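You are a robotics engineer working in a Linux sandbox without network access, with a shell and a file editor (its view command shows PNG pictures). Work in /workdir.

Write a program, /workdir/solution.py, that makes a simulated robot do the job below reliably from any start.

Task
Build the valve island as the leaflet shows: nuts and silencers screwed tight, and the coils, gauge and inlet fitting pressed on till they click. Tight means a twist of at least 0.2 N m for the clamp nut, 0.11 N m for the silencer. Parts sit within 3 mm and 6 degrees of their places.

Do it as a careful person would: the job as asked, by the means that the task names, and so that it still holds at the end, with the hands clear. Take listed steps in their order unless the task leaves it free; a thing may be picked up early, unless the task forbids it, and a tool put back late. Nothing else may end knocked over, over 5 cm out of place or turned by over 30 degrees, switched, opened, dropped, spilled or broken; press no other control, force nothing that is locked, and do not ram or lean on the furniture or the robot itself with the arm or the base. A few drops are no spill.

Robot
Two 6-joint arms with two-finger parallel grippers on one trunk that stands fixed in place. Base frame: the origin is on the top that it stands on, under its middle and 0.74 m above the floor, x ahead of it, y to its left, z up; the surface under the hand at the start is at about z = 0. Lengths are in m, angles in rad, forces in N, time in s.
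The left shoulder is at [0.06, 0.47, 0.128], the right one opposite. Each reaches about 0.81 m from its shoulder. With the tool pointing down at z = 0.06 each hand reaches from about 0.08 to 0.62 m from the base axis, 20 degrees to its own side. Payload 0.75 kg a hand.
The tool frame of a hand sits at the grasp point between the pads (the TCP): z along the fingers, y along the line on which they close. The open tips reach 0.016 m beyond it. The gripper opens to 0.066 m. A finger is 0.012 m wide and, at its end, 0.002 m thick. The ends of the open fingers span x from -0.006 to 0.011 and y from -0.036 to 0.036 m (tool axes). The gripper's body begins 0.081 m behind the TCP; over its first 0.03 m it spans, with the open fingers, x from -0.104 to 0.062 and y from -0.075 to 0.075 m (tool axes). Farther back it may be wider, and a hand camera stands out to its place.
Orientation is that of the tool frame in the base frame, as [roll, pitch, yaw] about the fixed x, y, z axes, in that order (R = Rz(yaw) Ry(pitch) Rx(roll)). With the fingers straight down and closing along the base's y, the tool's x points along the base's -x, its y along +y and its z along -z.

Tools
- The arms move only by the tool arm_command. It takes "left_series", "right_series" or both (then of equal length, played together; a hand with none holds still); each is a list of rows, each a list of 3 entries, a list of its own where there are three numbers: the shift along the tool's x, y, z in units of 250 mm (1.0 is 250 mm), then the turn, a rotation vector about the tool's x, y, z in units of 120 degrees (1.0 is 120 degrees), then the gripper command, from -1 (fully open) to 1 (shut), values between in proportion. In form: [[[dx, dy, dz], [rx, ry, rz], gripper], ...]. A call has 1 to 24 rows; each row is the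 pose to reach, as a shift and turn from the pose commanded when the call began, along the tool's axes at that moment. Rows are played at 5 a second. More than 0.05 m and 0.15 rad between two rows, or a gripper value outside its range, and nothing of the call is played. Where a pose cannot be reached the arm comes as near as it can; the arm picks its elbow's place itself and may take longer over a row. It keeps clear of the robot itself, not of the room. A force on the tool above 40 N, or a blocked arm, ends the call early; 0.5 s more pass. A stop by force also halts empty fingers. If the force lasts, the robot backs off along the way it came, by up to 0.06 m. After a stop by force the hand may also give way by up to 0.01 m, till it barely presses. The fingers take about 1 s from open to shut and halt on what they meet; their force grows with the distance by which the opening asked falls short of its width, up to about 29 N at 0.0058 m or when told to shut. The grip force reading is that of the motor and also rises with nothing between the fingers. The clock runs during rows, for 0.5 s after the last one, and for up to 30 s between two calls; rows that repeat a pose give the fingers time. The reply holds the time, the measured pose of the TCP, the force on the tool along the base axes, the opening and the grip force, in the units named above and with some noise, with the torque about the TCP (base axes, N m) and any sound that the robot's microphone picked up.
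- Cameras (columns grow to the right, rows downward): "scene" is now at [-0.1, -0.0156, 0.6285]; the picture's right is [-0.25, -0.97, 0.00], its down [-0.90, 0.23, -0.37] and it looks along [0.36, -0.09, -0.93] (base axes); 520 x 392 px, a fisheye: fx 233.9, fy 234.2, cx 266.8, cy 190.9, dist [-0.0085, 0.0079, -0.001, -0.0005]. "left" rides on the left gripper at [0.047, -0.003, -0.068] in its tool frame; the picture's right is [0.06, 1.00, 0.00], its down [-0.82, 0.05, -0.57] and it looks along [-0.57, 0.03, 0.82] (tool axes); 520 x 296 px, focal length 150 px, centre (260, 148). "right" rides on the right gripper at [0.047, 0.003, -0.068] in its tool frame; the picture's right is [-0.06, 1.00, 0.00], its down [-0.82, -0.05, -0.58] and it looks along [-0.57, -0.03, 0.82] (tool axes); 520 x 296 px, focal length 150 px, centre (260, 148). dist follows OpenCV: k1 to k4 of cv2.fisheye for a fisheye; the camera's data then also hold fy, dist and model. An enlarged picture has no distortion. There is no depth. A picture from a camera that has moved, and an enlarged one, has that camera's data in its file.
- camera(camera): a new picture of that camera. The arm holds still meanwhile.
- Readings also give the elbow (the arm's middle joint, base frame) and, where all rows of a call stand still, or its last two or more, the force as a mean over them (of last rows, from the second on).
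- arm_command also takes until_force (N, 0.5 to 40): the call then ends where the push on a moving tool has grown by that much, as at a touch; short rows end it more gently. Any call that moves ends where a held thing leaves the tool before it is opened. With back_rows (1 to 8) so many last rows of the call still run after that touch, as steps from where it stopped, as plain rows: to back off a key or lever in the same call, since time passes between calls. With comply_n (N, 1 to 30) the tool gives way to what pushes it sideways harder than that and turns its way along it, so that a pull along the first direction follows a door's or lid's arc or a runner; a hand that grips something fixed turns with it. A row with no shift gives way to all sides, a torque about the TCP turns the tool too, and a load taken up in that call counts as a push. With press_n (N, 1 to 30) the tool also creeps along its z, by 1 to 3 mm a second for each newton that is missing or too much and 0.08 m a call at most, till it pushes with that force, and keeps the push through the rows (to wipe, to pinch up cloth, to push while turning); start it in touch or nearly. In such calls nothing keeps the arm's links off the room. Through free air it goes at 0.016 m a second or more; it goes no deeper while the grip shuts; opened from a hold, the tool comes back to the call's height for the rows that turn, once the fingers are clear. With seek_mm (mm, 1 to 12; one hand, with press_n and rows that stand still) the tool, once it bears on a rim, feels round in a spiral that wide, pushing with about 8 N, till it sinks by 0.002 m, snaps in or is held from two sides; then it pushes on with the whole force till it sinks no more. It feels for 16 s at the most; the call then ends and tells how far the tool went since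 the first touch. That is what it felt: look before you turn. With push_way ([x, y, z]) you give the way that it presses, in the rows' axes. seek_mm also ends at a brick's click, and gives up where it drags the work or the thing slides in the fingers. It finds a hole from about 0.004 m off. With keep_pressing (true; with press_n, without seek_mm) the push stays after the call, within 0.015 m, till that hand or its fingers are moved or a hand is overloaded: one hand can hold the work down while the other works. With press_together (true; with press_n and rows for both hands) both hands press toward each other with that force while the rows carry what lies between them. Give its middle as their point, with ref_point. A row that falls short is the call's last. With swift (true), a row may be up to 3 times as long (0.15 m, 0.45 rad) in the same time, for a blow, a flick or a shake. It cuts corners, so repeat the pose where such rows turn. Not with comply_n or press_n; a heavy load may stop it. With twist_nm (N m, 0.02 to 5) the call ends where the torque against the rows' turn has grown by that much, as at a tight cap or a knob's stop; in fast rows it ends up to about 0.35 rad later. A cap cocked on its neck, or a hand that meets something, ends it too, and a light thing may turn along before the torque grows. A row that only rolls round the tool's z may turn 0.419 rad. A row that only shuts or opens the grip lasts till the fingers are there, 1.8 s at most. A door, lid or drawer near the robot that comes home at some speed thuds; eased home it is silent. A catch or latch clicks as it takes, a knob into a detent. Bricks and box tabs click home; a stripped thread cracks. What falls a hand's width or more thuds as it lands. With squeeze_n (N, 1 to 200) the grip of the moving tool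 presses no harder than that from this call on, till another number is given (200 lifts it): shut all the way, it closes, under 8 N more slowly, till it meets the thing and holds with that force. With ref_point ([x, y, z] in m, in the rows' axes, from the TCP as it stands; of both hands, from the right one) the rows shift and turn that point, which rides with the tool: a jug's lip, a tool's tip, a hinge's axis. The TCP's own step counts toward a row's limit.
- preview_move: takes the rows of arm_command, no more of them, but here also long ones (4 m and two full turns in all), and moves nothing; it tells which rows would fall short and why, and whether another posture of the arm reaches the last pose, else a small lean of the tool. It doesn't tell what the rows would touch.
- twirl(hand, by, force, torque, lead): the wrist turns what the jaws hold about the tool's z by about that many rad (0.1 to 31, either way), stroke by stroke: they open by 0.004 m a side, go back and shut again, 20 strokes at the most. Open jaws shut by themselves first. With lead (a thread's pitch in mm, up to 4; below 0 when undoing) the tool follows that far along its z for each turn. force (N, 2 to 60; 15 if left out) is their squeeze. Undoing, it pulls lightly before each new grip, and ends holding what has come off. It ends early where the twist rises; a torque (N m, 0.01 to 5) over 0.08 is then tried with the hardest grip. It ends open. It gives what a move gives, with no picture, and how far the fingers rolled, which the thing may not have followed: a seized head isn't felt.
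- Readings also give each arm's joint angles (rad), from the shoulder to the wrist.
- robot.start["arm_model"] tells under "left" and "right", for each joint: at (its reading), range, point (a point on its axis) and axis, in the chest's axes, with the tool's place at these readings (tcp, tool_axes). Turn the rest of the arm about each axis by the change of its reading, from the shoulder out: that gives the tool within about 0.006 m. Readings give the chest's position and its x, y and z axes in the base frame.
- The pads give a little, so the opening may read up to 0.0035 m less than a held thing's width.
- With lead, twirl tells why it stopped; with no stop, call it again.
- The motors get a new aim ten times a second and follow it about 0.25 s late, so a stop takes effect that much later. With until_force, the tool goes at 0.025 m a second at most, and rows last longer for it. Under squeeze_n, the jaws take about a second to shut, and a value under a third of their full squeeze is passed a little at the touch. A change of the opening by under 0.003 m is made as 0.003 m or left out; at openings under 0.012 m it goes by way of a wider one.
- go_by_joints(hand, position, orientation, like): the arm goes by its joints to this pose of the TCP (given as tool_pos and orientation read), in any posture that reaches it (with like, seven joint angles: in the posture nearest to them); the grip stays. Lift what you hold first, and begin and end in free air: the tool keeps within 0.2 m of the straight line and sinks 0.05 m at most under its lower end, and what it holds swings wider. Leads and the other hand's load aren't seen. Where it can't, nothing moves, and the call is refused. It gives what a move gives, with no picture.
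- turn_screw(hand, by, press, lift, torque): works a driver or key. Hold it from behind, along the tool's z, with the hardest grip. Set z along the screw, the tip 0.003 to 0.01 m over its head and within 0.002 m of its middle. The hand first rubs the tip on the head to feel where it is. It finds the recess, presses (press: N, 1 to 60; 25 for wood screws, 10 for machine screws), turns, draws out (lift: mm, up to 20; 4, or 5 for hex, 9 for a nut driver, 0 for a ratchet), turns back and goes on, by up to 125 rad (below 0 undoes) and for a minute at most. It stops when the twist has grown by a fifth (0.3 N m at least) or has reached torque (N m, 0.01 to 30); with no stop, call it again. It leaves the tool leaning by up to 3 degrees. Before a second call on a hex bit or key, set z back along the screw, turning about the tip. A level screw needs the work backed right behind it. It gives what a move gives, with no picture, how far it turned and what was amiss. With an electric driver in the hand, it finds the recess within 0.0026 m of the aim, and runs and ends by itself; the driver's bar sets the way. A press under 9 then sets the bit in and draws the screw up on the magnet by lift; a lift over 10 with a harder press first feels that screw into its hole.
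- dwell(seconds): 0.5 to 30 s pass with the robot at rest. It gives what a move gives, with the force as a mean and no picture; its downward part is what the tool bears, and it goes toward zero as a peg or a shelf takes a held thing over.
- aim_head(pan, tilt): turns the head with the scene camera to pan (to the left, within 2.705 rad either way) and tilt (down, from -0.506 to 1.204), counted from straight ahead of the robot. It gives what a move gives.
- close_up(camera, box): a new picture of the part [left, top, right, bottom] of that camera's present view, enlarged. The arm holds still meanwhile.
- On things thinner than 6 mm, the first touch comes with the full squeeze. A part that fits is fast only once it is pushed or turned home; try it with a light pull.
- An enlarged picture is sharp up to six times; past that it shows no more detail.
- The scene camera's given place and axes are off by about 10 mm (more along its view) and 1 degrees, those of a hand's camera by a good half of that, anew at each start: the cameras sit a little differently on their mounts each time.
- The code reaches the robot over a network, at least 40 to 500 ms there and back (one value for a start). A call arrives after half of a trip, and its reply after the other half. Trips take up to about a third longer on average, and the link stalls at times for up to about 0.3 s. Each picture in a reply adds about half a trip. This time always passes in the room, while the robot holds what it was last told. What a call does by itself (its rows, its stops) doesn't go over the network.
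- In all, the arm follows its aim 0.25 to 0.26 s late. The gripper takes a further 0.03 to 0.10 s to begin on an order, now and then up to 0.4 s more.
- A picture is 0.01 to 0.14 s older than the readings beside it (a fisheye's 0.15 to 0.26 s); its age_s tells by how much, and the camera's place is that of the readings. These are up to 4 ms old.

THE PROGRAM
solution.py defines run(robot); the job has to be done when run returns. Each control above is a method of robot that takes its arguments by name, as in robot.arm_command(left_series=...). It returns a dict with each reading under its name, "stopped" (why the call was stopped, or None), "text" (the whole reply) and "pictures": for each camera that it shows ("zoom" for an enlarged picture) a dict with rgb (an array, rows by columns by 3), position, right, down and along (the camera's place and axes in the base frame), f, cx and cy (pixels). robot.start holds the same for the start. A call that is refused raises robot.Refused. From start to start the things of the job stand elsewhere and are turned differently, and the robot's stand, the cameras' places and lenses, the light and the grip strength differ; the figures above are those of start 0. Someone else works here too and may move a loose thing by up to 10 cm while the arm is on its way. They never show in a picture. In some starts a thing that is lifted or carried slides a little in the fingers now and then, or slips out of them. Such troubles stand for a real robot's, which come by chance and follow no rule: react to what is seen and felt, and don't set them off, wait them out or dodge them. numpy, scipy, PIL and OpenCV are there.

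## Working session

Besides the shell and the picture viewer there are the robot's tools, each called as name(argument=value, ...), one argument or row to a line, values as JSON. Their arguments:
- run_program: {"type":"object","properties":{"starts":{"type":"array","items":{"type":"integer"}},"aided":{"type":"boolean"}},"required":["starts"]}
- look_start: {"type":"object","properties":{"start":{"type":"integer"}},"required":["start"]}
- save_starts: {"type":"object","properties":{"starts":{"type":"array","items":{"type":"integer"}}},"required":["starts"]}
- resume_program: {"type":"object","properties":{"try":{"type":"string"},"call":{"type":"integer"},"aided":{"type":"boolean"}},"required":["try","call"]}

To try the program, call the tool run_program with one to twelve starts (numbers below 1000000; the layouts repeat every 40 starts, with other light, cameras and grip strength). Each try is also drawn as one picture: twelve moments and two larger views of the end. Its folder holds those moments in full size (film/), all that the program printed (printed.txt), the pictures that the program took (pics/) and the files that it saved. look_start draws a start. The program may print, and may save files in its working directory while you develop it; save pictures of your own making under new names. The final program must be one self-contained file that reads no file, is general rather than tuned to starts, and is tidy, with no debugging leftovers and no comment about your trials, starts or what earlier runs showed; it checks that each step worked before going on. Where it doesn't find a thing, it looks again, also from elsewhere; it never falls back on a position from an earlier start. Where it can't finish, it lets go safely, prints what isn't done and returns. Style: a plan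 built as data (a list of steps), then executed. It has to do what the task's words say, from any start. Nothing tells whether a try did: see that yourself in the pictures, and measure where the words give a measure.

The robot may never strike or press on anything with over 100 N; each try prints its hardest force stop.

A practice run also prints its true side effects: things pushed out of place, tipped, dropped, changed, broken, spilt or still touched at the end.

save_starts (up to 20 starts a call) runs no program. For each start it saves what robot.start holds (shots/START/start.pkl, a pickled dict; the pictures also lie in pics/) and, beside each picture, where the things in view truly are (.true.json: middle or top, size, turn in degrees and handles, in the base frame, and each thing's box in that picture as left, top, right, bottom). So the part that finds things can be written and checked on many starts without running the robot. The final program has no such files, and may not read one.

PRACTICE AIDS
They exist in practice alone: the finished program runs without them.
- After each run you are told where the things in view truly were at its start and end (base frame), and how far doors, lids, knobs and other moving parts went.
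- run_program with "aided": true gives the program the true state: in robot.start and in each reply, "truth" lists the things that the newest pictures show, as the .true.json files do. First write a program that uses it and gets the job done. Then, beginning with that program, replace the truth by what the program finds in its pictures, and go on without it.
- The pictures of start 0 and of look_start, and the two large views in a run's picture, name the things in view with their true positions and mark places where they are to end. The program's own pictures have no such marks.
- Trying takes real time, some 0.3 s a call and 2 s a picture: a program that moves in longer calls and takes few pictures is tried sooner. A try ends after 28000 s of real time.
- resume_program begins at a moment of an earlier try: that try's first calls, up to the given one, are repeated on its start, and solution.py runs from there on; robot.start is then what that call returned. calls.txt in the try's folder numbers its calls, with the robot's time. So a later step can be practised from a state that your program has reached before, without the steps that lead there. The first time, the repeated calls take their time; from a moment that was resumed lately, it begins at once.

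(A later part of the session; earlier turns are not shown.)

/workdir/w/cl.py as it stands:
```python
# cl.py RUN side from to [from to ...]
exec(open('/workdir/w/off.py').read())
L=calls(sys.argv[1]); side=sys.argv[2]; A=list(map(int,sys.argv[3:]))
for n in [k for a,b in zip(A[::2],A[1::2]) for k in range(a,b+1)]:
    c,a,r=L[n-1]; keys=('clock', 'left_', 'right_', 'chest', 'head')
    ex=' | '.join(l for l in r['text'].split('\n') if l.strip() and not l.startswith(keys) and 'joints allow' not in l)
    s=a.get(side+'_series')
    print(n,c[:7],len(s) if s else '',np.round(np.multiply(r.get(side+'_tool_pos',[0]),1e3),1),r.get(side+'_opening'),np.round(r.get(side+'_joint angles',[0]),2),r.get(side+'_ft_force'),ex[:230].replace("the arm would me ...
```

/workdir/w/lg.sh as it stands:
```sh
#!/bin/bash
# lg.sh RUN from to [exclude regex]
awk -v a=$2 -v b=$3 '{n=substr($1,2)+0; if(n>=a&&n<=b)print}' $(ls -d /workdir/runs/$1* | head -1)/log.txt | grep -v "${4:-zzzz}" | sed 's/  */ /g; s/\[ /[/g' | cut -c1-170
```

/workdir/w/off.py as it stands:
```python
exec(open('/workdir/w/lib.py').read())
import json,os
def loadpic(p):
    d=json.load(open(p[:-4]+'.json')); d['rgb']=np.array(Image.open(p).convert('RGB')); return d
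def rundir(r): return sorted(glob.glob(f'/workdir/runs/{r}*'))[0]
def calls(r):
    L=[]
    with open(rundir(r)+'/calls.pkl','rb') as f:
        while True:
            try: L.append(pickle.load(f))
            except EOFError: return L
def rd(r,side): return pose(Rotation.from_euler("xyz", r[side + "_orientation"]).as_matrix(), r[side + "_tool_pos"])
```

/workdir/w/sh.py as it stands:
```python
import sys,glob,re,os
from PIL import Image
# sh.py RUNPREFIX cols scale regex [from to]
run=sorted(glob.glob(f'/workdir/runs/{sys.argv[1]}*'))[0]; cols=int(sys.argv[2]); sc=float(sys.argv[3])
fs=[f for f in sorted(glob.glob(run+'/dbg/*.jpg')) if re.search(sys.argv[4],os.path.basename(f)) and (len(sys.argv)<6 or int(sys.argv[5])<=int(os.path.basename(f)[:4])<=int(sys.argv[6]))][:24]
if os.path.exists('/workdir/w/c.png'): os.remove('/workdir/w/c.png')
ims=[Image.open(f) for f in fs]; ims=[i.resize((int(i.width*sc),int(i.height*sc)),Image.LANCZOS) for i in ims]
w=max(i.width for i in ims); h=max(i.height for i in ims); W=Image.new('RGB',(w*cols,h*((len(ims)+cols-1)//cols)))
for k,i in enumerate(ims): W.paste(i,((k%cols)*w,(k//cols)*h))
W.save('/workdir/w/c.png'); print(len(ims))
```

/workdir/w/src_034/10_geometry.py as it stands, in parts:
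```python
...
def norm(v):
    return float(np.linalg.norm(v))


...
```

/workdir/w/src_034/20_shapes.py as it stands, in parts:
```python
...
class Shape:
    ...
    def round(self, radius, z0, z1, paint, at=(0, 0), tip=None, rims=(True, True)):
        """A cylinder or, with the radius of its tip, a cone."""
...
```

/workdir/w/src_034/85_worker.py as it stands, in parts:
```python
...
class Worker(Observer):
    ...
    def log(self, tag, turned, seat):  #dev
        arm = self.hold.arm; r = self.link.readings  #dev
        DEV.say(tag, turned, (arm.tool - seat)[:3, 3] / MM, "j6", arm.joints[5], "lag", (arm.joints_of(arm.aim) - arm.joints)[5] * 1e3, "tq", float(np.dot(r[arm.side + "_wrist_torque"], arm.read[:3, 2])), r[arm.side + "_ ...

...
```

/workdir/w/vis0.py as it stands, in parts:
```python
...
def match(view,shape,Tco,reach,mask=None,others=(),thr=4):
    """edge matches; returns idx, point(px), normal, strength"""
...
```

```bash
cd /workdir; bash w/lg.sh 034_start33 1260 1920 "island\|settled\|lowered\|at grasp\|gripped\|pushed\|until_f" | cut -c1-150
```

```text
[1260 1824s] part inlet fitting 0.78 [21.12 5.75 -10.45] low -1.19
[1416 1824s] hop inlet fitting right cost 24.98 legs 3 slant 90.0 checked 841 [136.08 -91.29 7.2 -19.62 87.94 19.68] -> [144.38 -81.7 7.36 110.41 29.6
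[1418 1849s] part inlet fitting 0.78 [0.02 0.02 -1.28] low -1.26
[1573 1849s] hop inlet fitting right cost 22.48 legs 3 slant 90.0 checked 838 [136.01 -91.05 7.47 -19.05 89.07 19.03] -> [144.38 -81.7 7.36 110.39 29.
[1580 1888s] held 0.57 [-1.27 -0.65 -0.52] [-0.68 -0.7 -0.35]
[1619 1900s] hop inlet fitting right cost 12.91 legs 2 slant 45.0 checked 321 [144.38 -81.7 7.36 110.39 29.48 -110.34] -> [130. -90. -0. 0. 0. 30.1]
[1622 1914s] part inlet fitting 0.86 [1.01 -0.87 -2.37] low -2.33
[1637 1914s] hop inlet fitting right cost 12.81 legs 2 slant 45.0 checked 203 [145.34 -82.48 7.29 109.78 29.13 -110.09] -> [130. -90. -0. 0. 0. 30.62]
[1645 1936s] held 0.76 [-1.36 -2.38 1.18] [-10.41 6.65 11.2 ]
[1665 1936s] hop inlet fitting right cost 10.64 legs 2 slant 38.42 checked 197 [145.34 -82.48 7.29 109.78 29.13 -110.09] -> [130. -90. -0. 0. 0. 15.26
[1667 1942s] held 0.84 [-0.02 0.31 0.16] [1.15 0.47 -2.47]
[1674 1953s] hop inlet fitting right cost 0.66 legs 1 slant 0.0 checked 202 [130. -90. -0. 0. 0. 15.26] -> [231.24 -139.81 21.03 0. 0. 0.07]
[1677 1960s] part inlet fitting 0.8 [-2.23 -1.06 0.98] low 0.96
[1677 1960s] hop inlet fitting right cost 0.7 legs 1 slant 0.0 checked 32 [127.82 -91. 0.02 0.14 -0.22 26.31] -> [231.24 -139.81 21.03 0. 0. 0.07]
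[1683 1972s] held 0.8 [-1.32 -0.92 1.37] [0.02 0.75 1.65]
[1684 1972s] off [-0.95 -1. 28.06 -0.85 0.46 -1.63]
[1688 1978s] held 0.82 [-0.17 -0.01 0.23] [0.07 0.02 0.47]
[1689 1978s] off [-1.45 -0.53 15.96 -0.33 0.43 -0.27]
[1694 2002s] > arm_command {'press_n': 8, 'seek_mm': 4} the right tool went since the first touch: [0.0013, -0.0076, -0.0051]
[1695 2003s] FELT [1.5 -7.82 6.3 0.63 0.09 0.49]
[1697 2006s] held 0.72 [-4.35 -0.03 -3.95] [1.25 -28.61 -2.41]
[1698 2006s] off [-1.46 15.76 34.93 28.65 0.17 2.4 ]
[1701 2016s] held 0.69 [1.49 0.1 -2.06] [-0.21 -6.19 -0.72]
[1702 2016s] off [-0.7 1.6 18.59 6.14 0.27 0.44]
[1709 2044s] > arm_command {'press_n': 8, 'seek_mm': 4} the right tool went since the first touch: [0.0054, -0.0037, 0.0018]
[1710 2045s] FELT [10.68 -6.26 19.48 -2.9 -2.75 4.77]
[1712 2048s] held 0.68 [-0.05 -0.16 -0.1 ] [0.28 -0.09 0.19]
[1713 2048s] off [2.28 -6.75 20.19 -1.61 1.74 3.18]
[1718 2056s] held 0.67 [0.49 0.26 -0.75] [-1.49 -0.51 1.53]
[1719 2056s] off [2.21 -2.17 20.09 0.16 -0.02 -2.84]
[1726 2085s] > arm_command {'press_n': 8, 'seek_mm': 4} the right tool went since the first touch: [0.0081, 0.0063, 0.0119]
[1727 2086s] FELT [12.12 0.89 29.97 -7.65 3. 9.94]
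[1729 2089s] held 0.66 [-1.18 0.02 0.71] [-0.12 -0.62 -0.21]
[1729 2089s] SETBACK the inlet fitting does not go in
[1794 2092s] hop inlet fitting right cost 11.13 legs 2 slant 35.16 checked 573 [127.82 -91. 0.02 0.14 -0.22 26.31] -> [130. -90. -0. 0. 0. 118.76]
[1797 2112s] held 0.66 [-1.34 -0.09 2. ] [0.56 0.77 -0.74]
[1806 2124s] hop inlet fitting right cost 0.9 legs 1 slant 0.0 checked 354 [130. -90. -0. 0. 0. 118.76] -> [231.24 -139.81 21.03 -0. -0. -179.93]
[1809 2133s] part inlet fitting 0.76 [-12.35 -1.52 -10.6 ] low -1.32
[1826 2133s] hop inlet fitting right cost 15.35 legs 2 slant 45.0 checked 207 [132.26 -83.65 7.44 -82.18 -79.36 109.19] -> [130. -90. -0. 0. 0. -29.69
[1828 2143s] part inlet fitting 0.86 [0.83 -1.3 -2.48] low -2.51
[1843 2143s] hop inlet fitting right cost 12.81 legs 2 slant 45.0 checked 203 [133.03 -84.85 7.2 -81.33 -79.04 110.25] -> [130. -90. -0. 0. 0. -29.65]
[1851 2165s] held 0.77 [-1.62 1.84 1.82] [16.31 6.22 -17.72]
[1871 2165s] hop inlet fitting right cost 10.59 legs 2 slant 38.62 checked 152 [133.03 -84.85 7.2 -81.33 -79.04 110.25] -> [130. -90. -0. 0. 0. -5.88]
[1873 2171s] held 0.84 [0.31 1.77 0.54] [11.14 0.78 -14.21]
[1902 2171s] hop inlet fitting right cost 11.12 legs 2 slant 37.99 checked 494 [133.03 -84.85 7.2 -81.33 -79.04 110.25] -> [130. -90. -0. 0. 0. 12.18]
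[1904 2182s] held 0.85 [-0.09 -0.12 0.16] [-0.8 0.13 0.95]
[1914 2198s] FAILED 19 inlet fitting
[1916 2206s] saved real 2297 cpu 156
[1916 2206s] END
```

```bash
cd /workdir; python3 w/sh.py 034_start33 4 0.75 "held|island" 1171 1190; cp w/c.png w/c2.png;  python3 w/sh.py 034_start33 4 0.75 "held|island" 1683 1730; cp w/c.png w/c3.png; python3 w/cl.py 034_start33 right 1176 1186 1690 1697 | cut -c1-330
```

```text
6
13
1176 arm_com 6 [ 229.9 -141.2   66.2] 0.0134 [1.09 0.17 0.   1.91 0.02 1.06 2.65] [0.5, 0.7, 2.0] 
1177 arm_com 5 [ 230.9 -139.2   65.9] 0.0134 [1.09 0.17 0.   1.91 0.02 1.05 2.65] [1.4, 1.6, 1.7] 
1178 arm_com 4 [ 230.8 -139.3   65.6] 0.0134 [1.09 0.17 0.   1.92 0.02 1.05 2.65] [2.0, 1.1, 2.2] 
1179 arm_com 4 [ 230.5 -139.4   65.4] 0.0134 [1.09 0.17 0.   1.92 0.01 1.05 2.66] [1.2, 2.7, 1.4] 
1180 arm_com 3 [ 230.  -141.4   63.1] 0.0134 [1.09 0.17 0.   1.92 0.02 1.04 2.66] [-0.5, -0.8, 7.4] 
1181 arm_com 2 [ 230.  -141.4   63. ] 0.0134 [1.09 0.17 0.   1.92 0.02 1.04 2.66] [0.4, 0.5, 13.1] 
1182 arm_com 2 [ 230.5 -144.9   52.5] 0.0134 [1.09 0.18 0.   1.96 0.01 0.99 2.67] [2.4, -0.1, 7.5] the right tool went since the first touch: [0.0004, -0.0032, -0.0104]
1183 arm_com 19 [ 230.4 -144.8   52.6] 0.0134 [1.09 0.18 0.   1.96 0.01 0.99 2.67] [0.2, 1.1, 0.4] stopped in row 3 (right hand): the force on the tool changed by as much as was asked; the commanded pose now lies on the row's line, as far along as the tool got
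1184 arm_com 4 [ 230.5 -144.8   52.5] 0.0134 [1.09 0.18 0.   1.96 0.01 0.99 2.68] [-0.3, 0.6, 10.5] 
1185 close_u  [0.] None [0] None 2.12 times; it has an f, cx and cy of its own
1186 camera  [0.] None [0] None taken
1690 arm_com 4 [ 229.8 -140.5   69.7] 0.0134 [ 1.08  0.16  0.    1.92  0.04  1.05 -0.53] [1.2, 3.0, 0.9] 
1691 arm_com 4 [ 229.  -141.    69.6] 0.0134 [ 1.08  0.16  0.    1.92  0.04  1.06 -0.53] [0.0, -0.6, -0.2] 
1692 arm_com 4 [ 229.1 -142.3   66.6] 0.0134 [ 1.08  0.16  0.    1.93  0.04  1.05 -0.53] [0.8, 1.7, 7.7] 
1693 arm_com 2 [ 229.1 -142.3   66.6] 0.0134 [ 1.08  0.16  0.    1.93  0.04  1.05 -0.53] [1.2, 1.0, 10.5] 
1694 arm_com 2 [ 230.6 -149.9   61.5] 0.0134 [ 1.06  0.14  0.    1.97  0.05  1.01 -0.56] [-2.4, -0.2, 7.3] the right tool went since the first touch: [0.0013, -0.0076, -0.0051]
1695 arm_com 19 [ 230.5 -149.9   61.5] 0.0134 [ 1.06  0.14  0.    1.97  0.04  1.01 -0.56] [1.1, 1.0, 1.2] stopped in row 3 (right hand): the force on the tool changed by as much as was asked; the commanded pose now lies on the row's line, as far along as the tool got
1696 arm_com 10 [ 228.9 -142.2   82.3] 0.0134 [ 1.08  0.13  0.    1.9   0.04  1.09 -0.54] [-0.1, -0.3, -4.9] 
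1697 close_u  [0.] None [0] None 2.62 times; it has an f, cx and cy of its own
```

View /workdir/w/c2.png

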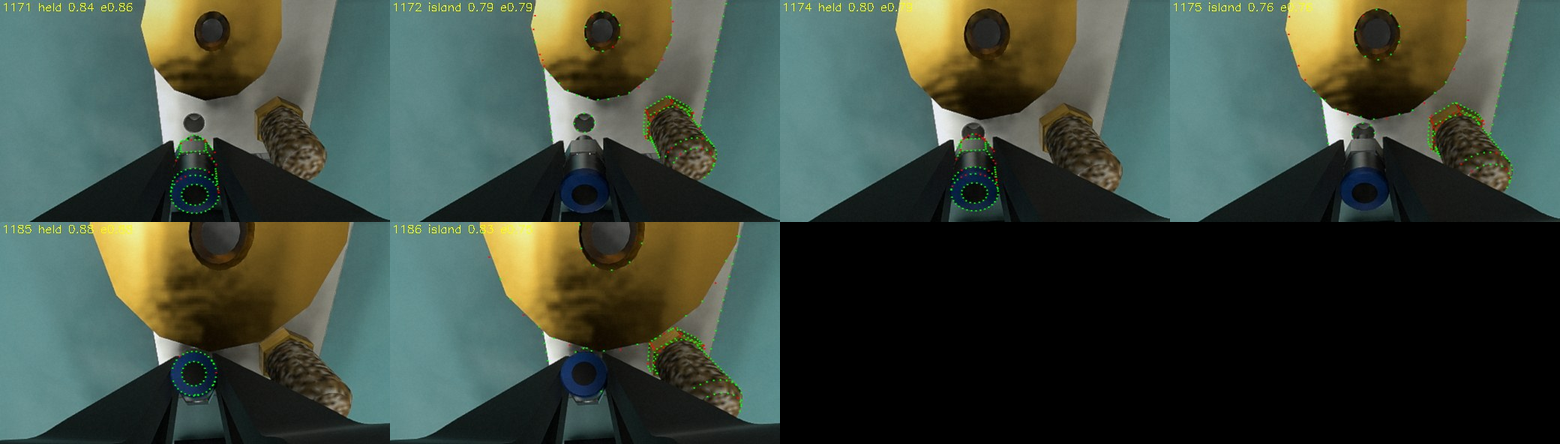

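View /workdir/w/c3.png

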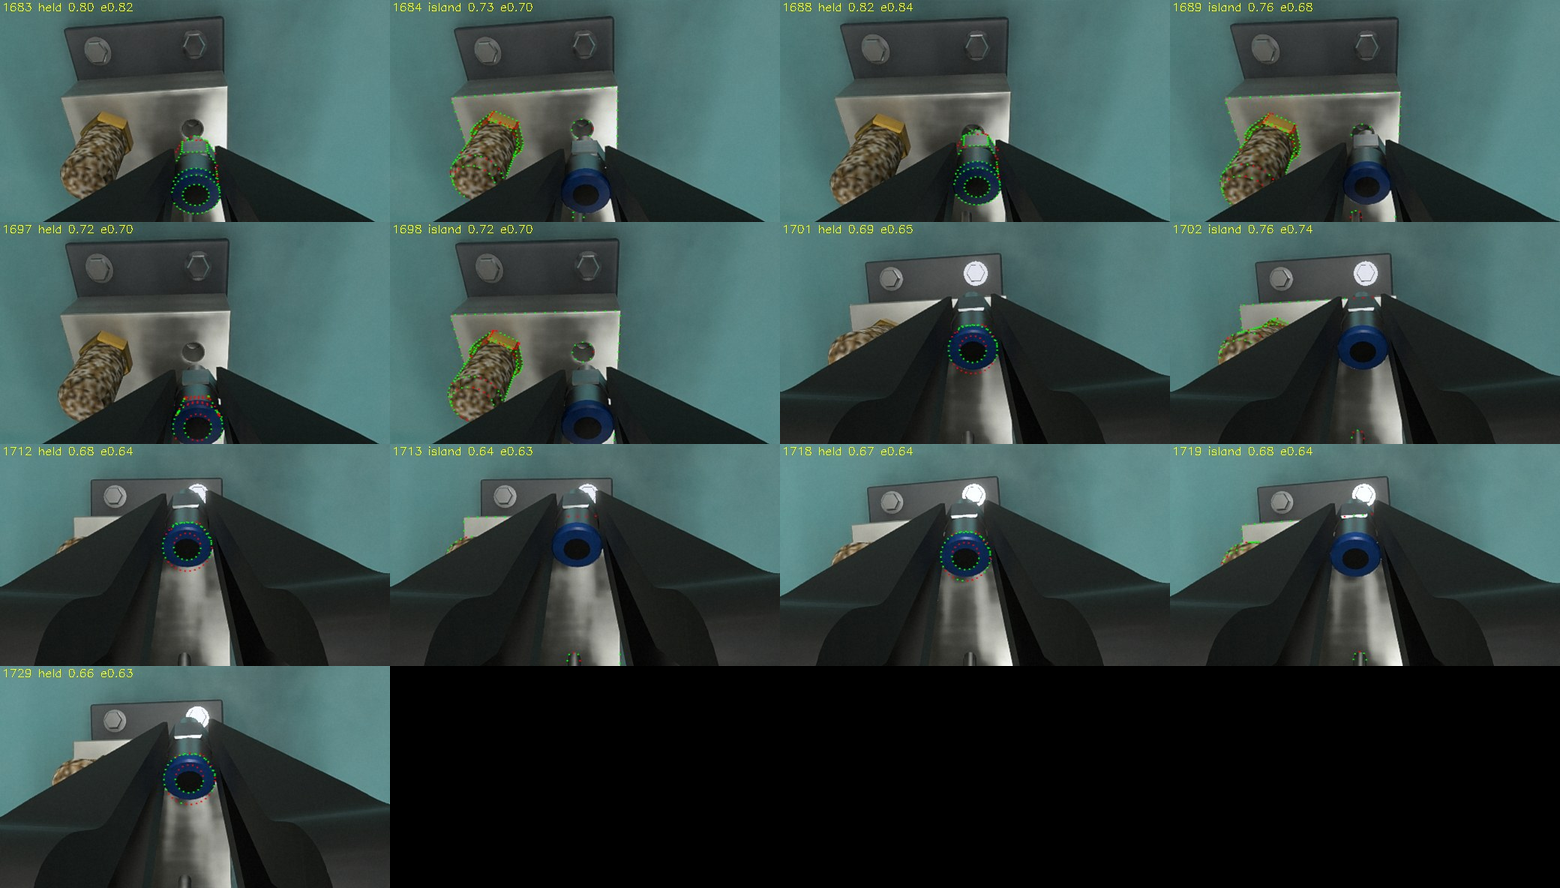

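```bash
cd /workdir; cat > w/ins.py <<'EOF'
import re,glob,sys,numpy as np,collections
runs=[r for p in sys.argv[1:] for r in sorted(glob.glob(f'/workdir/runs/{p}*'))]
S=collections.defaultdict(list)
def nums(s): return [float(v) for v in re.findall(r'-?\d+\.?\d*(?:e-?\d+)?',s)]
slide={'silencer':8,'seal plate':18,'valve':12,'clamp nut':13,'coil':23,'gauge':12,'inlet fitting':11}
for r in runs:
    try: L=open(r+'/log.txt').read().split('\n')
    except: continue
    kind=None
    for i,l in enumerate(L):
        m=re.match(r'\[(\d+) +\d+s\] (.*)',l)
        if not m: continue
        t=m[2]
        if t.startswith('STEP'): kind=' '.join(t.split()[2:]); kind='valve' if 'valve' in kind else kind
        if t.startswith('settled') and kind in slide and i+1<len(L) and 'lowered' in L[i+1]:
            s=nums(t)[1:]; j=i+1; lows=[]
            while 'lowered' in L[j]: lows.append(nums(L[j].split('lowered')[1])); j+=1
            k=j; seek=None
            while k<len(L) and k<j+6 and 'settled' not in L[k]:
                if 'seek_mm' in L[k]: seek=k; break
                k+=1
            # offset at the step where it reached slide height
            c=next((x for x in lows if x[3]<slide[kind]+1.2),lows[-1])
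            out=''
            if seek:
                went=nums(L[seek].split('touch')[-1]) if 'touch' in L[seek] else None
                nx=next((x for x in L[seek:seek+12] if ' held ' in x),'')
                rot=np.linalg.norm(nums(nx.split('held')[1])[4:6]) if nx else -1
                out=f"SEEK {np.round(np.multiply(went[:3],1e3),1) if went else ''} rot {rot:.0f}"
            S[kind].append((np.hypot(*s[:2]),np.hypot(*c[1:3]),bool(seek),out,r[-11:],m[1]))
for k,v in S.items():
    a=np.array([x[:3] for x in v],float)
    print(k,len(v),'seek',int(a[:,2].sum()),'settled med/90',np.round(np.percentile(a[:,0],[50,90]),2),'contact',np.round(np.percentile(a[:,1],[50,90]),2))
    for lo,hi in ((0,.5),(.5,.8),(.8,1.1),(1.1,1.5),(1.5,2),(2,99)):
        b=a[(a[:,1]>=lo)&(a[:,1]<hi)]; print(f'   {lo}-{hi}: {int(b[:,2].sum())}/{len(b)}',end='')
    print()
    if k in('gauge','inlet fitting','silencer'):
        for x in v:
            if x[2]: print('     ',f'{x[0]:.1f} {x[1]:.1f}',*x[3:])
EOF
python3 w/ins.py 028 029 03
```

```text
silencer 47 seek 6 settled med/90 [0.54 0.71] contact [0.7  1.69]
   0-0.5: 1/14   0.5-0.8: 0/11   0.8-1.1: 1/10   1.1-1.5: 0/6   1.5-2: 3/5   2-99: 1/1
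      0.6 2.0 SEEK [-0.3 -0.9 -0.5] rot 5 029_start25 60
      0.4 2.4 SEEK [-0.2 -4.4 -0.9] rot 3 029_start26 60
      0.5 0.1 SEEK [-0.2 -0.9 -1.1] rot 14 029_start30 59
      0.3 1.0 SEEK [-3.2  0.9 -1. ] rot 4 029_start30 148
      0.7 1.6 SEEK [ 0.9 -3.1 -1.7] rot 3 029_start31 65
      0.5 1.8 SEEK [-3.2 -1.9 -0.7] rot 0 034_start36 229
seal plate 97 seek 29 settled med/90 [0.51 0.85] contact [0.8  1.54]
   0-0.5: 3/19   0.5-0.8: 6/30   0.8-1.1: 5/23   1.1-1.5: 7/15   1.5-2: 6/8   2-99: 2/2
valve 97 seek 31 settled med/90 [0.49 0.94] contact [0.74 1.73]
   0-0.5: 7/22   0.5-0.8: 10/31   0.8-1.1: 2/14   1.1-1.5: 6/13   1.5-2: 4/13   2-99: 2/4
clamp nut 42 seek 18 settled med/90 [0.52 0.99] contact [0.77 1.51]
   0-0.5: 3/9   0.5-0.8: 4/12   0.8-1.1: 3/11   1.1-1.5: 4/5   1.5-2: 3/4   2-99: 1/1
coil 79 seek 32 settled med/90 [0.47 0.84] contact [0.97 1.71]
   0-0.5: 4/13   0.5-0.8: 8/16   0.8-1.1: 3/19   1.1-1.5: 11/20   1.5-2: 3/4   2-99: 3/7
gauge 24 seek 10 settled med/90 [0.45 0.65] contact [1.18 1.54]
   0-0.5: 1/3   0.5-0.8: 0/2   0.8-1.1: 3/6   1.1-1.5: 6/10   1.5-2: 0/3   2-99: 0/0
      0.7 1.4 SEEK [ 2.2  0.3 -9.7] rot 0 029_start25 1235
      0.5 1.3 SEEK [ -0.4   0.6 -10.2] rot 0 029_start28 737
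      0.2 1.3 SEEK [-0.4 -0.1 -9.8] rot 0 029_start30 1096
      0.1 1.4 SEEK [ -0.4   0.3 -11.1] rot 0 029_start31 2065
      0.7 0.8 SEEK [  0.7  -2.6 -10.7] rot 0 034_start32 2409
      0.6 0.9 SEEK [-0.5 -0.3 -9.5] rot 0 034_start35 1412
      0.3 0.9 SEEK [-0.4 -0.3 -9.8] rot 0 034_start37 1410
      0.3 1.5 SEEK [ 0.   0.  -9.6] rot 0 034_start38 1047
      0.5 1.3 SEEK [ -2.7   0.4 -10.7] rot 0 034_start56 941
      0.1 0.3 SEEK [-0.4  0.4 -9.9] rot 0 034_start58 1171
inlet fitting 30 seek 18 settled med/90 [0.55 0.81] contact [0.88 1.56]
   0-0.5: 3/5   0.5-0.8: 5/8   0.8-1.1: 3/7   1.1-1.5: 4/6   1.5-2: 1/2   2-99: 2/2
      0.2 0.4 SEEK [ -0.4  -1.  -10.5] rot 0 029_start24 1162
      0.7 1.7 SEEK [ 0.4 -6.  -6.4] rot 23 029_start27 2013
      0.2 1.3 SEEK [  3.8  -3.4 -10.8] rot 0 029_start28 1102
      0.6 0.3 SEEK [  1.1  -0.6 -10. ] rot 0 029_start30 1249
      0.1 0.3 SEEK [  1.1  -0.3 -10.7] rot 0 029_start31 2447
      0.2 1.1 SEEK [-0.5  5.3 -8. ] rot 0 034_start32 2698
      0.8 1.4 SEEK [  0.4  -3.2 -10.4] rot 32 034_start33 1179
      0.6 0.7 SEEK [ 1.3 -7.6 -5.1] rot 29 034_start33 1691
      4.0 4.2 SEEK [ 5.4 -3.7  1.8] rot 0 034_start33 1707
      6.2 6.1 SEEK [ 8.1  6.3 11.9] rot 1 034_start33 1724
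      0.4 0.9 SEEK [ -1.2  -3.4 -11.3] rot 0 034_start35 1521
      0.5 0.9 SEEK [  0.8  -2.7 -11.3] rot 0 034_start36 1943
      0.5 1.5 SEEK [ -2.2  -0.5 -11.4] rot 0 034_start37 1489
      0.5 0.5 SEEK [ -1.3   0.3 -10.9] rot 0 034_start38 1143
      0.6 0.6 SEEK [-0.4 -1.1 -9.8] rot 0 034_start56 1138
      0.7 0.9 SEEK [ 0.9  0.7 -9.9] rot 0 034_start58 1529
      0.5 0.7 SEEK [-0.1  5.8 -9.7] rot 0 034_start67 1548
      0.7 0.8 SEEK [  1.9   6.  -11.1] rot 0 034_start67 1566
```

```bash
cd /workdir; cat src/80_observer.py
```

```text
# ---------------------------------------------------------------- looking around

HEAD_TILT = 1.1
SURVEY_TILES = [(xs, (y - 0.2, y + 0.2)) for xs in ((-0.04, 0.35), (0.32, 0.74)) for y in (0.19, -0.19, 0.57, -0.57)]
STUDY_VIEWS = (     # how far from the manifold's middle, lean, roll, opening
    (0.03, -0.2, 0.0, 0.066), (0.05, 0.1, 1.0, 0.066), (0.06, -0.1, -1.3, 0.03),
    (0.08, 0.15, -2.2, 0.066), (-0.04, 0.3, 0.0, 0.045), (0.0, -0.2, 2.0, 0.03))
NO_LOAD = np.zeros((0, 3))


def fisheye_pixels(picture, points):
    local = apply(inv(camera_pose(picture)), points)
    radius = np.hypot(local[:, 0], local[:, 1]) + 1e-9
    angle = np.arctan2(radius, local[:, 2])
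    angle = angle * np.polyval([*picture["dist"][::-1], 1], angle ** 2)
    return local[:, :2] * (angle / radius)[:, None] * (picture["f"], picture["fy"]) + (picture["cx"], picture["cy"])


def slid(T):
    """Poses along the length of a part."""
    return [T @ shift(x) for x in np.linspace(-0.014, 0.014, 9)]


class Observer:
    """Keeps the picture of the bench up to date."""

    def __init__(self, robot):
        self.link = Link(robot)
        self.arms = [Arm(self.link, side) for side in SHOULDERS]
        self.bench = Bench()
        self.pan, self.head_correction, self.head_eye = 0.0, np.eye(4), np.array([-0.1, 0, 0.63])

    def park(self, arm):
        T = pose(pointing_down(0), arm.shoulder + (0.22, 0, 0.21))
        if gap(arm.tool, T)[0] > 0.04:
            known = self.bench.manifold is not None
            arm.run(safe_way(arm, self.bench, T, NO_LOAD) if known else [arm.solve(T)])

    def travel(self, arm, T, load=NO_LOAD):
        for other in self.arms:
            if other is not arm:
                self.park(other)
        for slack in (-1, 0.03):
            if gap(arm.tool, T)[0] > slack:
                arm.run(safe_way(arm, self.bench, T, load), hold=1)
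        for slack in (3 * MM, 5 * MM, 7 * MM):
            if slack < gap(arm.tool, T)[0] < 0.06:
                arm.line(T, hold=1)
        if gap(arm.tool, T)[0] > 15 * MM:
            raise Setback(f"the {arm.side} arm does not get there")

    def head_views(self, pan):
        for arm in self.arms:
            self.park(arm)
        self.link.call("aim_head", pan=pan, tilt=HEAD_TILT)
        whole, views = self.link.picture("scene"), []
        limit = np.array(whole["rgb"].shape[1::-1])
        for xs, ys in SURVEY_TILES:
            uv = fisheye_pixels(whole, cuboid(xs, ys, (0,)))
            picture = self.link.picture("scene", (*np.maximum(uv.min(0), 0), *np.minimum(uv.max(0), limit)))
            views.append(View.of(picture, self.link.gains["scene"], camera_pose(picture)))
        return views

    def prepare(self):
        """Finds the fixtures, learns the arms' errors from them, and finds the parts."""
        for pan in (0.0, 0.3, -0.3):
            views = self.head_views(pan)
            seen = self.bench.find_fixtures(plan_view(views))
            if seen is not None:
                break
        else:
            raise Setback("the manifold is not in sight")
        self.pan = pan
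        self.bench.find_leaflet(plan_view(views))
        for arm in self.arms:
            self.study(arm)
        self.head_correction = self.bench.manifold @ inv(seen)
        self.survey(views)

    def survey(self, views=None):
        """Brings the list of loose parts up to date from the head camera."""
        bench = self.bench
        plan = plan_view([view.at(self.head_correction @ view.T) for view in views or self.head_views(self.pan)])
        bench.strays, self.head_eye = [], plan.eye
        bench.loose = [part for part in bench.loose if self.still_there(plan, part)]
        bench.strays = bench.find_parts(plan, plan, [piece for arm in self.arms for piece in arm.pieces()])
        DEV.show("survey", plan, Shape.union(bench.members()), Fit(np.eye(4), len(bench.loose)))  #dev
        DEV.say("survey", [(p.kind.name, round(float(p.score), 2)) for p in bench.loose if p.score < .6], "missing", [k.name for k, n in bench.missing().items() if n > 0], "strays", np.round(bench.strays, 3).tolist())  #dev

    def still_there(self, plan, part):
        kind = part.kind
        blockers = self.bench.solids(part.middle, 0.07 + kind.radius, part)
        fit = locate([plan], kind.shape, kind.centre, [part.T], 0.012, grain_for(kind), ON_SUPPORT, blockers, 1, 1.2)
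        return fit.score > LEAST_SCORE

    def search(self, kind, last_seen):
        """Looks for a missing part with the head, then from close by: at likely places first, then all over."""
        bench, missing = self.bench, self.bench.missing()[kind]
        self.survey()
        places = [*bench.strays, last_seen, *apply(bench.manifold, cuboid((-0.32, -0.1, 0.1, 0.32), (0.05 * np.sign(bench.manifold[0, 1]),), (0,)))]
        places += [shoulder + 0.16 * unit((shoulder - self.head_eye) * (1, 1, 0)) for shoulder in SHOULDERS.values()]
        if not any(part.kind is kind for part in bench.loose):
            places += sorted(cuboid((0.08, 0.24, 0.4, 0.56), np.linspace(-0.64, 0.64, 9), (0,)), key=lambda p: norm(p - last_seen))
        for place in places:
            if bench.missing()[kind] < max(missing, 1) and any(part.kind is kind for part in bench.loose):
                return
            self.inspect(place * (1, 1, 0))
        bench.refuted = []

    def inspect(self, place):
        """Looks for the missing parts around a place with a hand's camera."""
        bench, around = self.bench, Surroundings(self.bench)
        choices = [(arm, self.view_pose(arm, place, lean, roll, 0.24), abs(lean) + 0.3 * abs(roll))
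                   for arm in self.arms for lean in (-0.7, -0.4, 0, 0.3, 0.6) for roll in (0, -1.5, 1.5)]
        solids, spots = bench.solids(place, 0.2), place + cuboid(*[np.linspace(-0.08, 0.08, 17)] * 2, (0.006,))
        spots = spots[distance_to(solids, spots) > 3 * MM]
        weights = 1 + 10 * hidden(solids, self.head_eye, spots)
        costs = [cost + arm.effort(T) + 5 * norm(arm.shoulder - T[:3, 3])
                 + 8 * weights @ hidden(solids, (T @ arm.mount())[:3, 3], spots) / (weights.sum() + 1) for arm, T, cost in choices]
        for arm, T, _ in (choices[k] for k in np.argsort(costs) if np.isfinite(costs[k])):
            if min(around.palm_room(T), around.arm_room(arm, T), around.finger_room(T, FULL_OPENING)) > 0.02:
                arm.grip = FULL_OPENING
                self.travel(arm, T)
                view = arm.look(ball(place, 0.1))
                bench.strays = [stray for stray in bench.strays if norm(stray - place) > 0.03]
                bench.find_parts(plan_view([view]), view, arm.pieces()[:2])
                DEV.show("inspect", view, Shape.union(bench.members()), Fit(np.eye(4), len(bench.loose)))  #dev
                return

    @staticmethod
    def view_pose(arm, spot, lean, roll, height):
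        """A tool pose, within reach if possible, in which the camera sees a spot from a height above it."""
        outward = arm.outward(shift(*spot))[0]
        R = pointing_down(np.arctan2(outward[1], outward[0]), lean) @ rot(EZ * roll)
        sight = R @ unit(arm.mount()[:3, 2] + 2.5 * EZ)
        T = pose(R, spot + sight * height / sight[2] - R @ arm.mount()[:3, 3])
        while not np.isfinite(arm.effort(T)) and arm.outward(T)[1] > 0.3:
            T = shift(*(-0.02 * outward)) @ T
        return T

    def study(self, arm):
        """Looks at the manifold from several sides to learn how the arm and its camera truly stand."""
        for along, lean, roll, opening in STUDY_VIEWS:
            spot = self.bench.manifold[:3, 3] + unit(arm.shoulder * EY) * along
            arm.grip = opening
            arm.run([arm.solve(self.view_pose(arm, spot, lean, roll, 0.215))], hold=4)
            self.learn(arm, arm.look())
        arm.grip = FULL_OPENING
        self.park(arm)

    def learn(self, arm, view):
        arm.study_fingers(view)
        fit = search_island(view, self.bench.island(), self.bench.manifold, arm.fingers(view))
        DEV.raw("study", [view], fit, arm.fingers(view), installed=[], prior=self.bench.manifold, pivot=np.zeros(3))  #dev
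        DEV.show("study", view, MANIFOLD, fit, arm.fingers(view))  #dev
        if fit.edges > 0.72 and fit.seen > 300:
            arm.note(view, fit, np.zeros(3))
        self.bench.manifold = calibrate(self.arms, self.bench.manifold)

    def sight_island(self, arm, view, near, blockers):
        """The manifold's pose as this hand's camera has it, most exact near a point."""
        T, shape = self.bench.manifold, self.bench.island()
        pivot, blockers = apply(inv(T), near), np.concatenate([blockers, arm.fingers(view)])
        spread, views = [0.003] * 3 + [0.5 * DEG] * 3, [view]
        fit = refine(views, shape, arm.drift @ T, (3, 2.2, 1.4, 0.9, 0.6), spread, blockers, pivot, T)
        if fit.seen < 600:
            views.append(arm.look().at(view.T))
            fit = refine(views, shape, arm.drift @ T, (4, 3, 2, 1.2, 0.7), spread, blockers, pivot, T)
        if fit.edges < 0.7:
            starts = [shift(*step) @ T for step in ball(np.zeros(3), 4 * MM)]
            fits = [refine(views, shape, U, (4, 3, 2, 1.2, 0.7), spread, blockers, pivot, T) for U in starts]
            fit = max(fits + [fit], key=lambda f: f.edges)
        DEV.raw("island", views, fit, blockers, installed=[(p.kind.name, p.T) for p in self.bench.installed], prior=T, pivot=pivot)  #dev
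        DEV.show("island", view, shape, fit, blockers)  #dev
        DEV.say("island", len(views), fit.edges, fit.seen, (apply(fit.T, pivot) - near) / MM, rotvec(fit.T @ inv(T)) / DEG)  #dev
        if fit.edges < 0.45 or fit.edges * fit.seen < 60:
            raise Setback("the manifold is not seen well enough")
        arm.drift = fit.T @ inv(T)
        return fit.T

    def sight_loose(self, arm, part, step):
        """Looks at a part and notes where it is; returns its pose as this hand's camera has it, or None if it is gone."""
        kind, seat = part.kind, self.bench.manifold @ step.T
        if norm(part.middle - apply(seat, kind.centre)) < step.slide * MM + 0.035:
            view = arm.look(ball(apply(seat, kind.centre), min(kind.radius, 0.06) + 0.035))
            self.sight_island(arm, view, seat[:3, 3], moved_solids(kind.shape.solid, seat))
            fit = self.sight_seated(arm, view.at(inv(arm.drift) @ view.T), part, step)
            if fit.score < LEAST_SCORE - 0.05:
                return None
            part.T = fit.T
            return arm.drift @ fit.T
        fit = self.sight_part(arm, arm.look(ball(part.middle, kind.radius + 0.018)), part)
        if fit.score < LEAST_SCORE:
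            self.bench.refuted.append((kind, part.middle))
            return None
        T = inv(self.sight_neighbours(arm, part, fit.T)) @ fit.T
        part.T = shift(z=min(np.subtract(self.bench.floors_for(part), kind.lowest(T)), key=abs)) @ T
        return fit.T

    def sight_seated(self, arm, view, part, step):
        """Finds a part on its seat or part way down to it, else anywhere close by."""
        kind, seat = part.kind, self.bench.manifold @ step.T
        blockers = np.concatenate([self.bench.solids(seat[:3, 3], 0.12 + kind.radius, part), arm.fingers(view)])
        turns = np.arange(3 if 4 < kind.turns < 24 else 1) * 2 * np.pi / kind.turns / 3
        spread = [0.5 * MM, 0.5 * MM, 2 * MM, 1.5 * DEG, 1.5 * DEG, 1 if kind.turns > 2 else 1.5 * DEG]
        fits = [refine([view], kind.shape, shift(z=height * MM) @ seat @ spin(turn), (2.2, 1.5, 1, 0.6), spread, blockers, kind.centre)
                for height in np.arange(0, step.slide + 1, 3.5) for turn in turns]
        fit = max(fits, key=lambda f: f.score - 2.5 * abs(apply(f.T, kind.centre)[2] - part.middle[2]))
        fit.T = read_dial(view, kind, kind.nearest(fit.T, part.T))
        DEV.raw("result", [view], fit, blockers, kind=kind.name, seat=step.T, prior=seat)  #dev
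        DEV.show("seated", view, kind.shape, fit, blockers)  #dev
        DEV.say("seated", kind.name, fit.score, DEV.mmdeg(inv(seat) @ fit.T), np.round([f.score for f in fits], 2))  #dev
        if fit.score < 0.7:
            other = self.sight_part(arm, view, part)
            fit = other if other.score > fit.score + 0.06 else fit
        return fit

    def sight_neighbours(self, arm, part, seen):
        """How far off this hand's camera has the things that stand close to a part, which it sees at a pose."""
        kind, outline = part.kind, apply(part.T, part.kind.corners)
        things = self.bench.fixtures() + [(p.kind.shape, p.T) for p in self.bench.loose if p is not part]
        close = [(shape, T) for shape, T in things if distance_to(shape.solid, apply(inv(T), outline)).min() < 0.035]
        if not close:
            return np.eye(4)
        view, shape, spread = arm.look(), Shape.union(close), [0.008, 0.008, 0.004, DEG, DEG, 1.5 * DEG]
        blockers = np.concatenate([arm.fingers(view), moved_solids(kind.shape.solid, seen)])
        starts = [shift(*(apply(seen, kind.centre) - part.middle) * share) for share in (0, 1)]
        fit = max((refine([view], shape, T, (5, 3.5, 2.5, 1.6, 1.1), spread, blockers, part.middle) for T in starts), key=lambda f: f.edges)
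        DEV.show("near", view, shape, fit, blockers)  #dev
        DEV.say("neighbours", len(close), fit.edges, fit.seen, (apply(fit.T, part.middle) - part.middle) / MM, rotvec(fit.T) / DEG)  #dev
        return fit.T if fit.edges > 0.5 and fit.seen > 60 else np.eye(4)

    def sight_part(self, arm, view, part):
        """Finds a loose part again close to where it should be."""
        kind, middle = part.kind, part.middle
        blockers = np.concatenate([self.bench.solids(middle, 0.12 + kind.radius, part), arm.fingers(view)])
        spread = [0.02, 0.02, 3 * MM, 2 * DEG, 2 * DEG, 1]
        poses = [shift(*middle) @ spin(k * 8 * DEG) @ shift(*-middle) @ part.T for k in (0, -1, 1)]
        floors = self.bench.floors_for(part)

        def grounded(fit):
            return fit if np.abs(np.subtract(floors, kind.lowest(fit.T))).min() < 0.014 else Fit(part.T, 0.0)

        fit = grounded(locate([view], kind.shape, kind.centre, poses, 0.014, grain_for(kind), spread, blockers, 3))
        for (search, enough), floor in itertools.product(((locate_resting, 0.8), (locate_tumbled, 0.7)), floors):
            if fit.score < (enough if floor == floors[0] else 0.6) and (search is locate_resting or fit.score > 0.3):
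                pixel = view.project(middle + EZ * (floor - kind.lowest(part.T)))
                other = grounded(search([view], kind, pixel, floor, 0.02, blockers))
                fit = other if other.score > fit.score + 0.02 else fit
        if kind.eyelets and fit.score > 0.4:
            fit.T = self.sight_eyelets(arm, view, kind, slid(fit.T), spread, blockers, kind.centre).T
        views = [view]  #dev
        fit.T = read_dial(view, kind, kind.nearest(fit.T, part.T))
        DEV.raw("part", views, fit, blockers, kind=kind.name, prior=part.T)  #dev
        DEV.show(kind.name, views[-1], kind.shape, fit, blockers)  #dev
        DEV.say("part", kind.name, fit.score, (apply(fit.T, kind.centre) - middle) / MM, "low", kind.lowest(fit.T) / MM)  #dev
        return fit

    def sight_held(self, arm, view, hold, borne):
        """Measures anew how the part sits between the fingers; borne tells that it is down at its spot."""
        kind, view, fingers = hold.part.kind, view.at(arm.mount()), finger_solids(arm.opening + 0.001)
        tipped = self.sight_tipped(arm, view, hold, fingers, (0.12 if borne else 0.6) * MM) if kind.eyelets else None
        if tipped is not None and (borne or tipped.score > 0.86):
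            hold.T = tipped.T
            return
        spread, pivot = [4 * MM, 1 * MM, 4 * MM, 2 * DEG, 6 * DEG, 4 * DEG], apply(inv(hold.T), EZ * 0.008)
        sight = unit(apply(hold.T, pivot) - view.eye)

        def merit(fit):     # a pose that shows few edges is borne out more easily
            return fit.score + 0.2 * np.log(fit.seen + 1) - 0.12 * np.arccos(min(fit.T[:3, 2] @ hold.T[:3, 2], 1))

        starts = [hold.T @ spin(turn * DEG) for turn in ((0, 20, -20) if kind.turns == 6 and not borne else (0,))]
        fit = max((refine([view], kind.shape, T, (2.5, 1.8, 1.2, 0.8, 0.5, 0.4), spread, fingers, pivot) for T in starts), key=merit)
        for enough, turns in ((0.82, range(-30, 31, 6)), (0.58, [*range(-78, -30, 6), *range(36, 79, 6)])):
            if fit.score < enough:
                poses = [shift(*(sight * depth + EZ * 0.008)) @ spin(turn * DEG, EY) @ shift(z=-0.008) @ hold.T
                         for depth in (-0.005, 0, 0.005) for turn in turns]
                other = locate([view], kind.shape, pivot, poses, 0.012, 0.7 * MM, spread, fingers, 4, 0.4, sight)
                fit = other if merit(other) > merit(fit) + 0.02 else fit
        if kind.eyelets and fit.score > 0.4:
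            fit = max(self.sight_eyelets(arm, view, kind, slid(fit.T), spread, fingers, pivot), tipped, key=lambda f: f.score + 0.04 * (f is tipped))
        views = [view]  #dev
        DEV.raw("held", views, fit, fingers, kind=kind.name, prior=hold.T, opening=arm.opening)  #dev
        DEV.show("held", views[-1], kind.shape, fit, fingers)  #dev
        DEV.say("held", fit.score, (apply(fit.T, pivot) - apply(hold.T, pivot)) / MM, rotvec(fit.T @ inv(hold.T)) / DEG)  #dev
        if borne and kind.turns == 6:       # its corners do not stand out against the manifold
            fit.T[:3, :3] = swing(hold.T[:3, 2], fit.T[:3, 2]) @ hold.T[:3, :3]
        if fit.score > 0.45:
            hold.T = read_dial(view, kind, kind.nearest(fit.T, hold.T))

    def sight_tipped(self, arm, view, hold, fingers, play):
        """Fits a long part that may have tipped about the middle of the pads."""
        pads = shift(PAD_MIDDLE, 0, apply(hold.T, hold.part.kind.centre)[2])
        guesses = [pads @ spin(turn * DEG, EY) @ inv(pads) @ hold.T for turn in np.linspace(-10.5, 10.5, 15)]
        spread = [play, 0.5 * MM, play, 2 * DEG, 1.5 * DEG, 2 * DEG]
        return self.sight_eyelets(arm, view, hold.part.kind, guesses, spread, fingers, apply(inv(hold.T), pads[:3, 3]))

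    @staticmethod
    def sight_eyelets(arm, view, kind, guesses, spread, blockers, pivot):
        """The fit of a long part that enlarged pictures of its holes bear out best; the middle guess is the likeliest."""
        likeliest, wide = guesses[len(guesses) // 2], View.of(arm.lens, np.ones(3), view.T)
        holes, to_base = apply(likeliest, np.array(kind.eyelets)), arm.tool @ arm.mount() @ inv(view.T)
        zooms = [arm.look(apply(to_base, ball(hole, 0.025))).at(view.T) for hole in holes if wide.shows(wide.project(hole), -5)]

        def fitted(guess):
            T = refine([view] + zooms, kind.shape, guess, (2.6, 2, 1.4, 0.9, 0.6), spread, blockers, pivot).T
            checks = [judge(picture, T, *visible(kind.shape, T, picture, blockers), apply(T, pivot)) for picture in [view] + zooms * 2]
            return Fit(T, np.mean([check.edges * ramp(check.seen, 20, 80) for check in checks]))

        fits = [fitted(guess) for guess in guesses]
        fit = max(fits, key=lambda f: f.score - 0.05 * ramp(norm(apply(f.T, kind.eyelets[0]) - holes[0]), 2 * MM, 6 * MM))
        DEV.say("eyelet", np.round([100 * f.score for f in fits]).astype(int), fit.score, DEV.mmdeg(inv(likeliest) @ fit.T))  #dev
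        DEV.raw("eyelet", [view] + zooms, fit, blockers, prior=likeliest)  #dev
        DEV.show("eyelet", (zooms or [view])[-1], kind.shape, fit, blockers)  #dev
        return fit
```

```bash
cd /workdir; cat w/x12.py; cat src/95_dev.py | head -60
```

```text
def run(robot):
  try:
    w=Worker(robot); w.prepare(); DEV.save(w); step=PLAN[10]; rng=np.random.default_rng(int(w.bench.manifold[0,3]*1e6))
    for trial in range(9):
      try:
        if w.hold is None: w.fetch(step)
        hold=w.hold; spot=w.carry(step)
        if not spot.final: w.put_down(spot); w.release(); hold.part.T=spot.T; continue
        w.hover(w.seat_in(w.view,spot,step),spot.slide+6.5*MM)
        seat=w.seat_in(w.look_at_load(spot),spot,step); e=rng.normal(size=3)*(.7*MM,.7*MM,.35*DEG)*(trial%2)
        off=seat@shift(e[0],e[1])@spin(e[2]); w.hover(off,spot.slide+4*MM); DEV.say("TRIAL",trial,e/(MM,MM,DEG))
        r=w.sway_on(spot,step,off)
        if r is not None:
            w.lower(off,spot.slide-11*MM); w.look_at_load(spot); DEV.say("OUTCOME",DEV.mmdeg(inv(seat)@hold.pose),DEV.true("bar",seat[:3,3]))
        else: DEV.say("OUTCOME none")
        hold.arm.line(w.goal_for(shift(z=spot.slide+.018)@seat),.15,hold=2,free=False); w.check_hold(); hold.spot=spot
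      except TROUBLES as e: DEV.say("SETBACK",e if isinstance(e,Setback) else traceback.format_exc()); w.recover(step)
    w.stand_down()
  except Exception: DEV.say("CRASH",traceback.format_exc())


import re, pickle, time, os, sys, traceback
from PIL import Image
np.set_printoptions(precision=2, suppress=True, linewidth=200)
class Dev:
    def __init__(s): s.n = 0; s.clock = 0; s.ims = []; s.t0 = time.time(); s.truth = []; s.calls = []; s.f = None; s.echo = False; s.c0 = time.process_time()
    def call(s, control, arguments, reply):
        s.n += 1; s.clock = reply.get('clock', s.clock)
        if reply.get('truth'): s.truth = reply['truth']
        r = dict(reply); r['pictures'] = {k: {a: b for a, b in p.items() if a != 'rgb'} for k, p in (reply.get('pictures') or {}).items()}
        with open('calls.pkl', 'ab') as f: pickle.dump((control, arguments, r), f)
        keys = ('clock', 'left_', 'right_', 'chest', 'head')
        extra = [l for l in reply['text'].split('\n') if l.strip() and not l.startswith(keys) and 'joints allow' not in l and 'stops so far' not in l]
        if control not in ('camera', 'close_up', 'preview_move') and (extra or reply.get('stopped')): s.say('   >', control, {k: v for k, v in arguments.items() if 'series' not in k and k != 'push_way'}, re.sub('; the commanded pose[^|]*', '', ' | '.join(extra))[:300])
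    def say(s, *a):
        a = [f'[{s.n} {s.clock:.0f}s]'] + [round(float(x), 2) if isinstance(x, (float, np.floating)) else x for x in a]
        if s.echo: print(*a)
        else:
            with open('log.txt', 'a') as f: print(*a, file=f)
    def true(s, name, near):
        c = [t for t in (s.truth.get('things', []) if isinstance(s.truth, dict) else s.truth) if name in t['name'] and norm(np.subtract(t['centre'], near)) < .05]
        if not c: return ''
        t = min(c, key=lambda t: norm(np.subtract(t['centre'], near))); return 'TRUE %s y%d t%d' % (np.round(np.multiply(t['centre'], 1e3)).astype(int), t['yaw'], t['tilt'])
    def mmdeg(s, T): x = untwist(T); return np.r_[x[:3] * 1e3, x[3:] / DEG]
    def raw(s, tag, views, fit, blockers, **extra):
        V = [(cv2.imencode('.jpg', np.nan_to_num(v.rgb).clip(0, 255).astype(np.uint8), [cv2.IMWRITE_JPEG_QUALITY, 96])[1], v.f, v.centre, v.T, v.up) for v in views]
        with open('raw.pkl', 'ab') as f: pickle.dump(dict(n=s.n, tag=tag, views=V, T=fit.T, score=fit.score, edges=fit.edges, blockers=blockers.astype(np.float32), **extra), f)
    def show(s, tag, view, shape, fit, blockers=NO_SOLIDS):
        im = np.nan_to_num(view.rgb).clip(0, 255).astype(np.uint8).copy()
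        edges, _ = visible(shape, fit.T, view, blockers); used, uv, n, off, st = match_edges(view, fit.T, edges, 2)
        for p, o, k in zip(view.project(apply(fit.T, used[:, :3])), off, st):
            cv2.circle(im, tuple(np.round(p * 16).astype(int).tolist()), 8, (0, 255, 0) if k > .3 and abs(o) < 1.3 else (255, 0, 0), -1, cv2.LINE_AA, 4)
        cv2.putText(im, f'{s.n} {tag} {fit.score:.2f} e{fit.edges:.2f}', (2, 14), 0, .5, (255, 255, 0))
        os.makedirs('dbg', exist_ok=True); Image.fromarray(im).save(f'dbg/{s.n:04d}_{len(s.ims):03d}_{tag.replace(" ", "_")}.jpg', quality=88); s.ims.append(tag)
    def snap(s, tag, view):
        im = np.nan_to_num(view.rgb).clip(0, 255).astype(np.uint8).copy(); cv2.putText(im, f'{s.n} {tag}', (2, 14), 0, .5, (255, 255, 0))
        os.makedirs('dbg', exist_ok=True); Image.fromarray(im).save(f'dbg/{s.n:04d}_{len(s.ims):03d}_{tag.replace(" ", "_")}.jpg', quality=88); s.ims.append(tag)
    def keep(s, name, obj): pickle.dump(obj, open(name + '.pkl', 'wb'))
    def state(s, w):
        b = w.bench; parts = lambda ps: [(p.kind.name, p.T, p.score) for p in ps]
        return dict(n=s.n, step=getattr(s, 'step', 0), gains=w.link.gains, head=w.head_correction, manifold=b.manifold, holder=b.holder, rack=b.rack, leaflet=vars(b.leaflet), strays=b.strays, loose=parts(b.loose), installed=parts(b.installed),
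                    arms=[{**{k: v for k, v in vars(a).items() if k not in ('link', 'sightings')}, 'sightings': [vars(x) for x in a.sightings]} for a in w.arms])
    def save(s, w): os.makedirs('st', exist_ok=True); s.keep(f'st/{s.n}', s.state(w)); s.say('saved', 'real', int(time.time() - s.t0), 'cpu', int(time.process_time() - s.c0))
    def load(s, robot, path):
        d = pickle.load(open(path, 'rb')); s.n = d['n']; s.step = d.get('step', len(d['installed']))
        robot.start['pictures'] = {**{a['side']: a['lens'] for a in d['arms']}, 'scene': d['arms'][0]['lens']}
        w = Worker(robot); b = w.bench; w.link.gains = d['gains']; w.head_correction = d['head']; b.manifold, b.holder, b.rack = d['manifold'], d['holder'], d['rack']; vars(b.leaflet).update(d['leaflet']); b.strays = d.get('strays', [])
        b.loose, b.installed = ([Part(KINDS[n], T, sc) for n, T, sc in d[k]] for k in ('loose', 'installed'))
        for a, e in zip(w.arms, d['arms']): vars(a).update(e); a.sightings = [Sighting(**x) for x in e['sightings']]
        return w
DEV = Dev()
```

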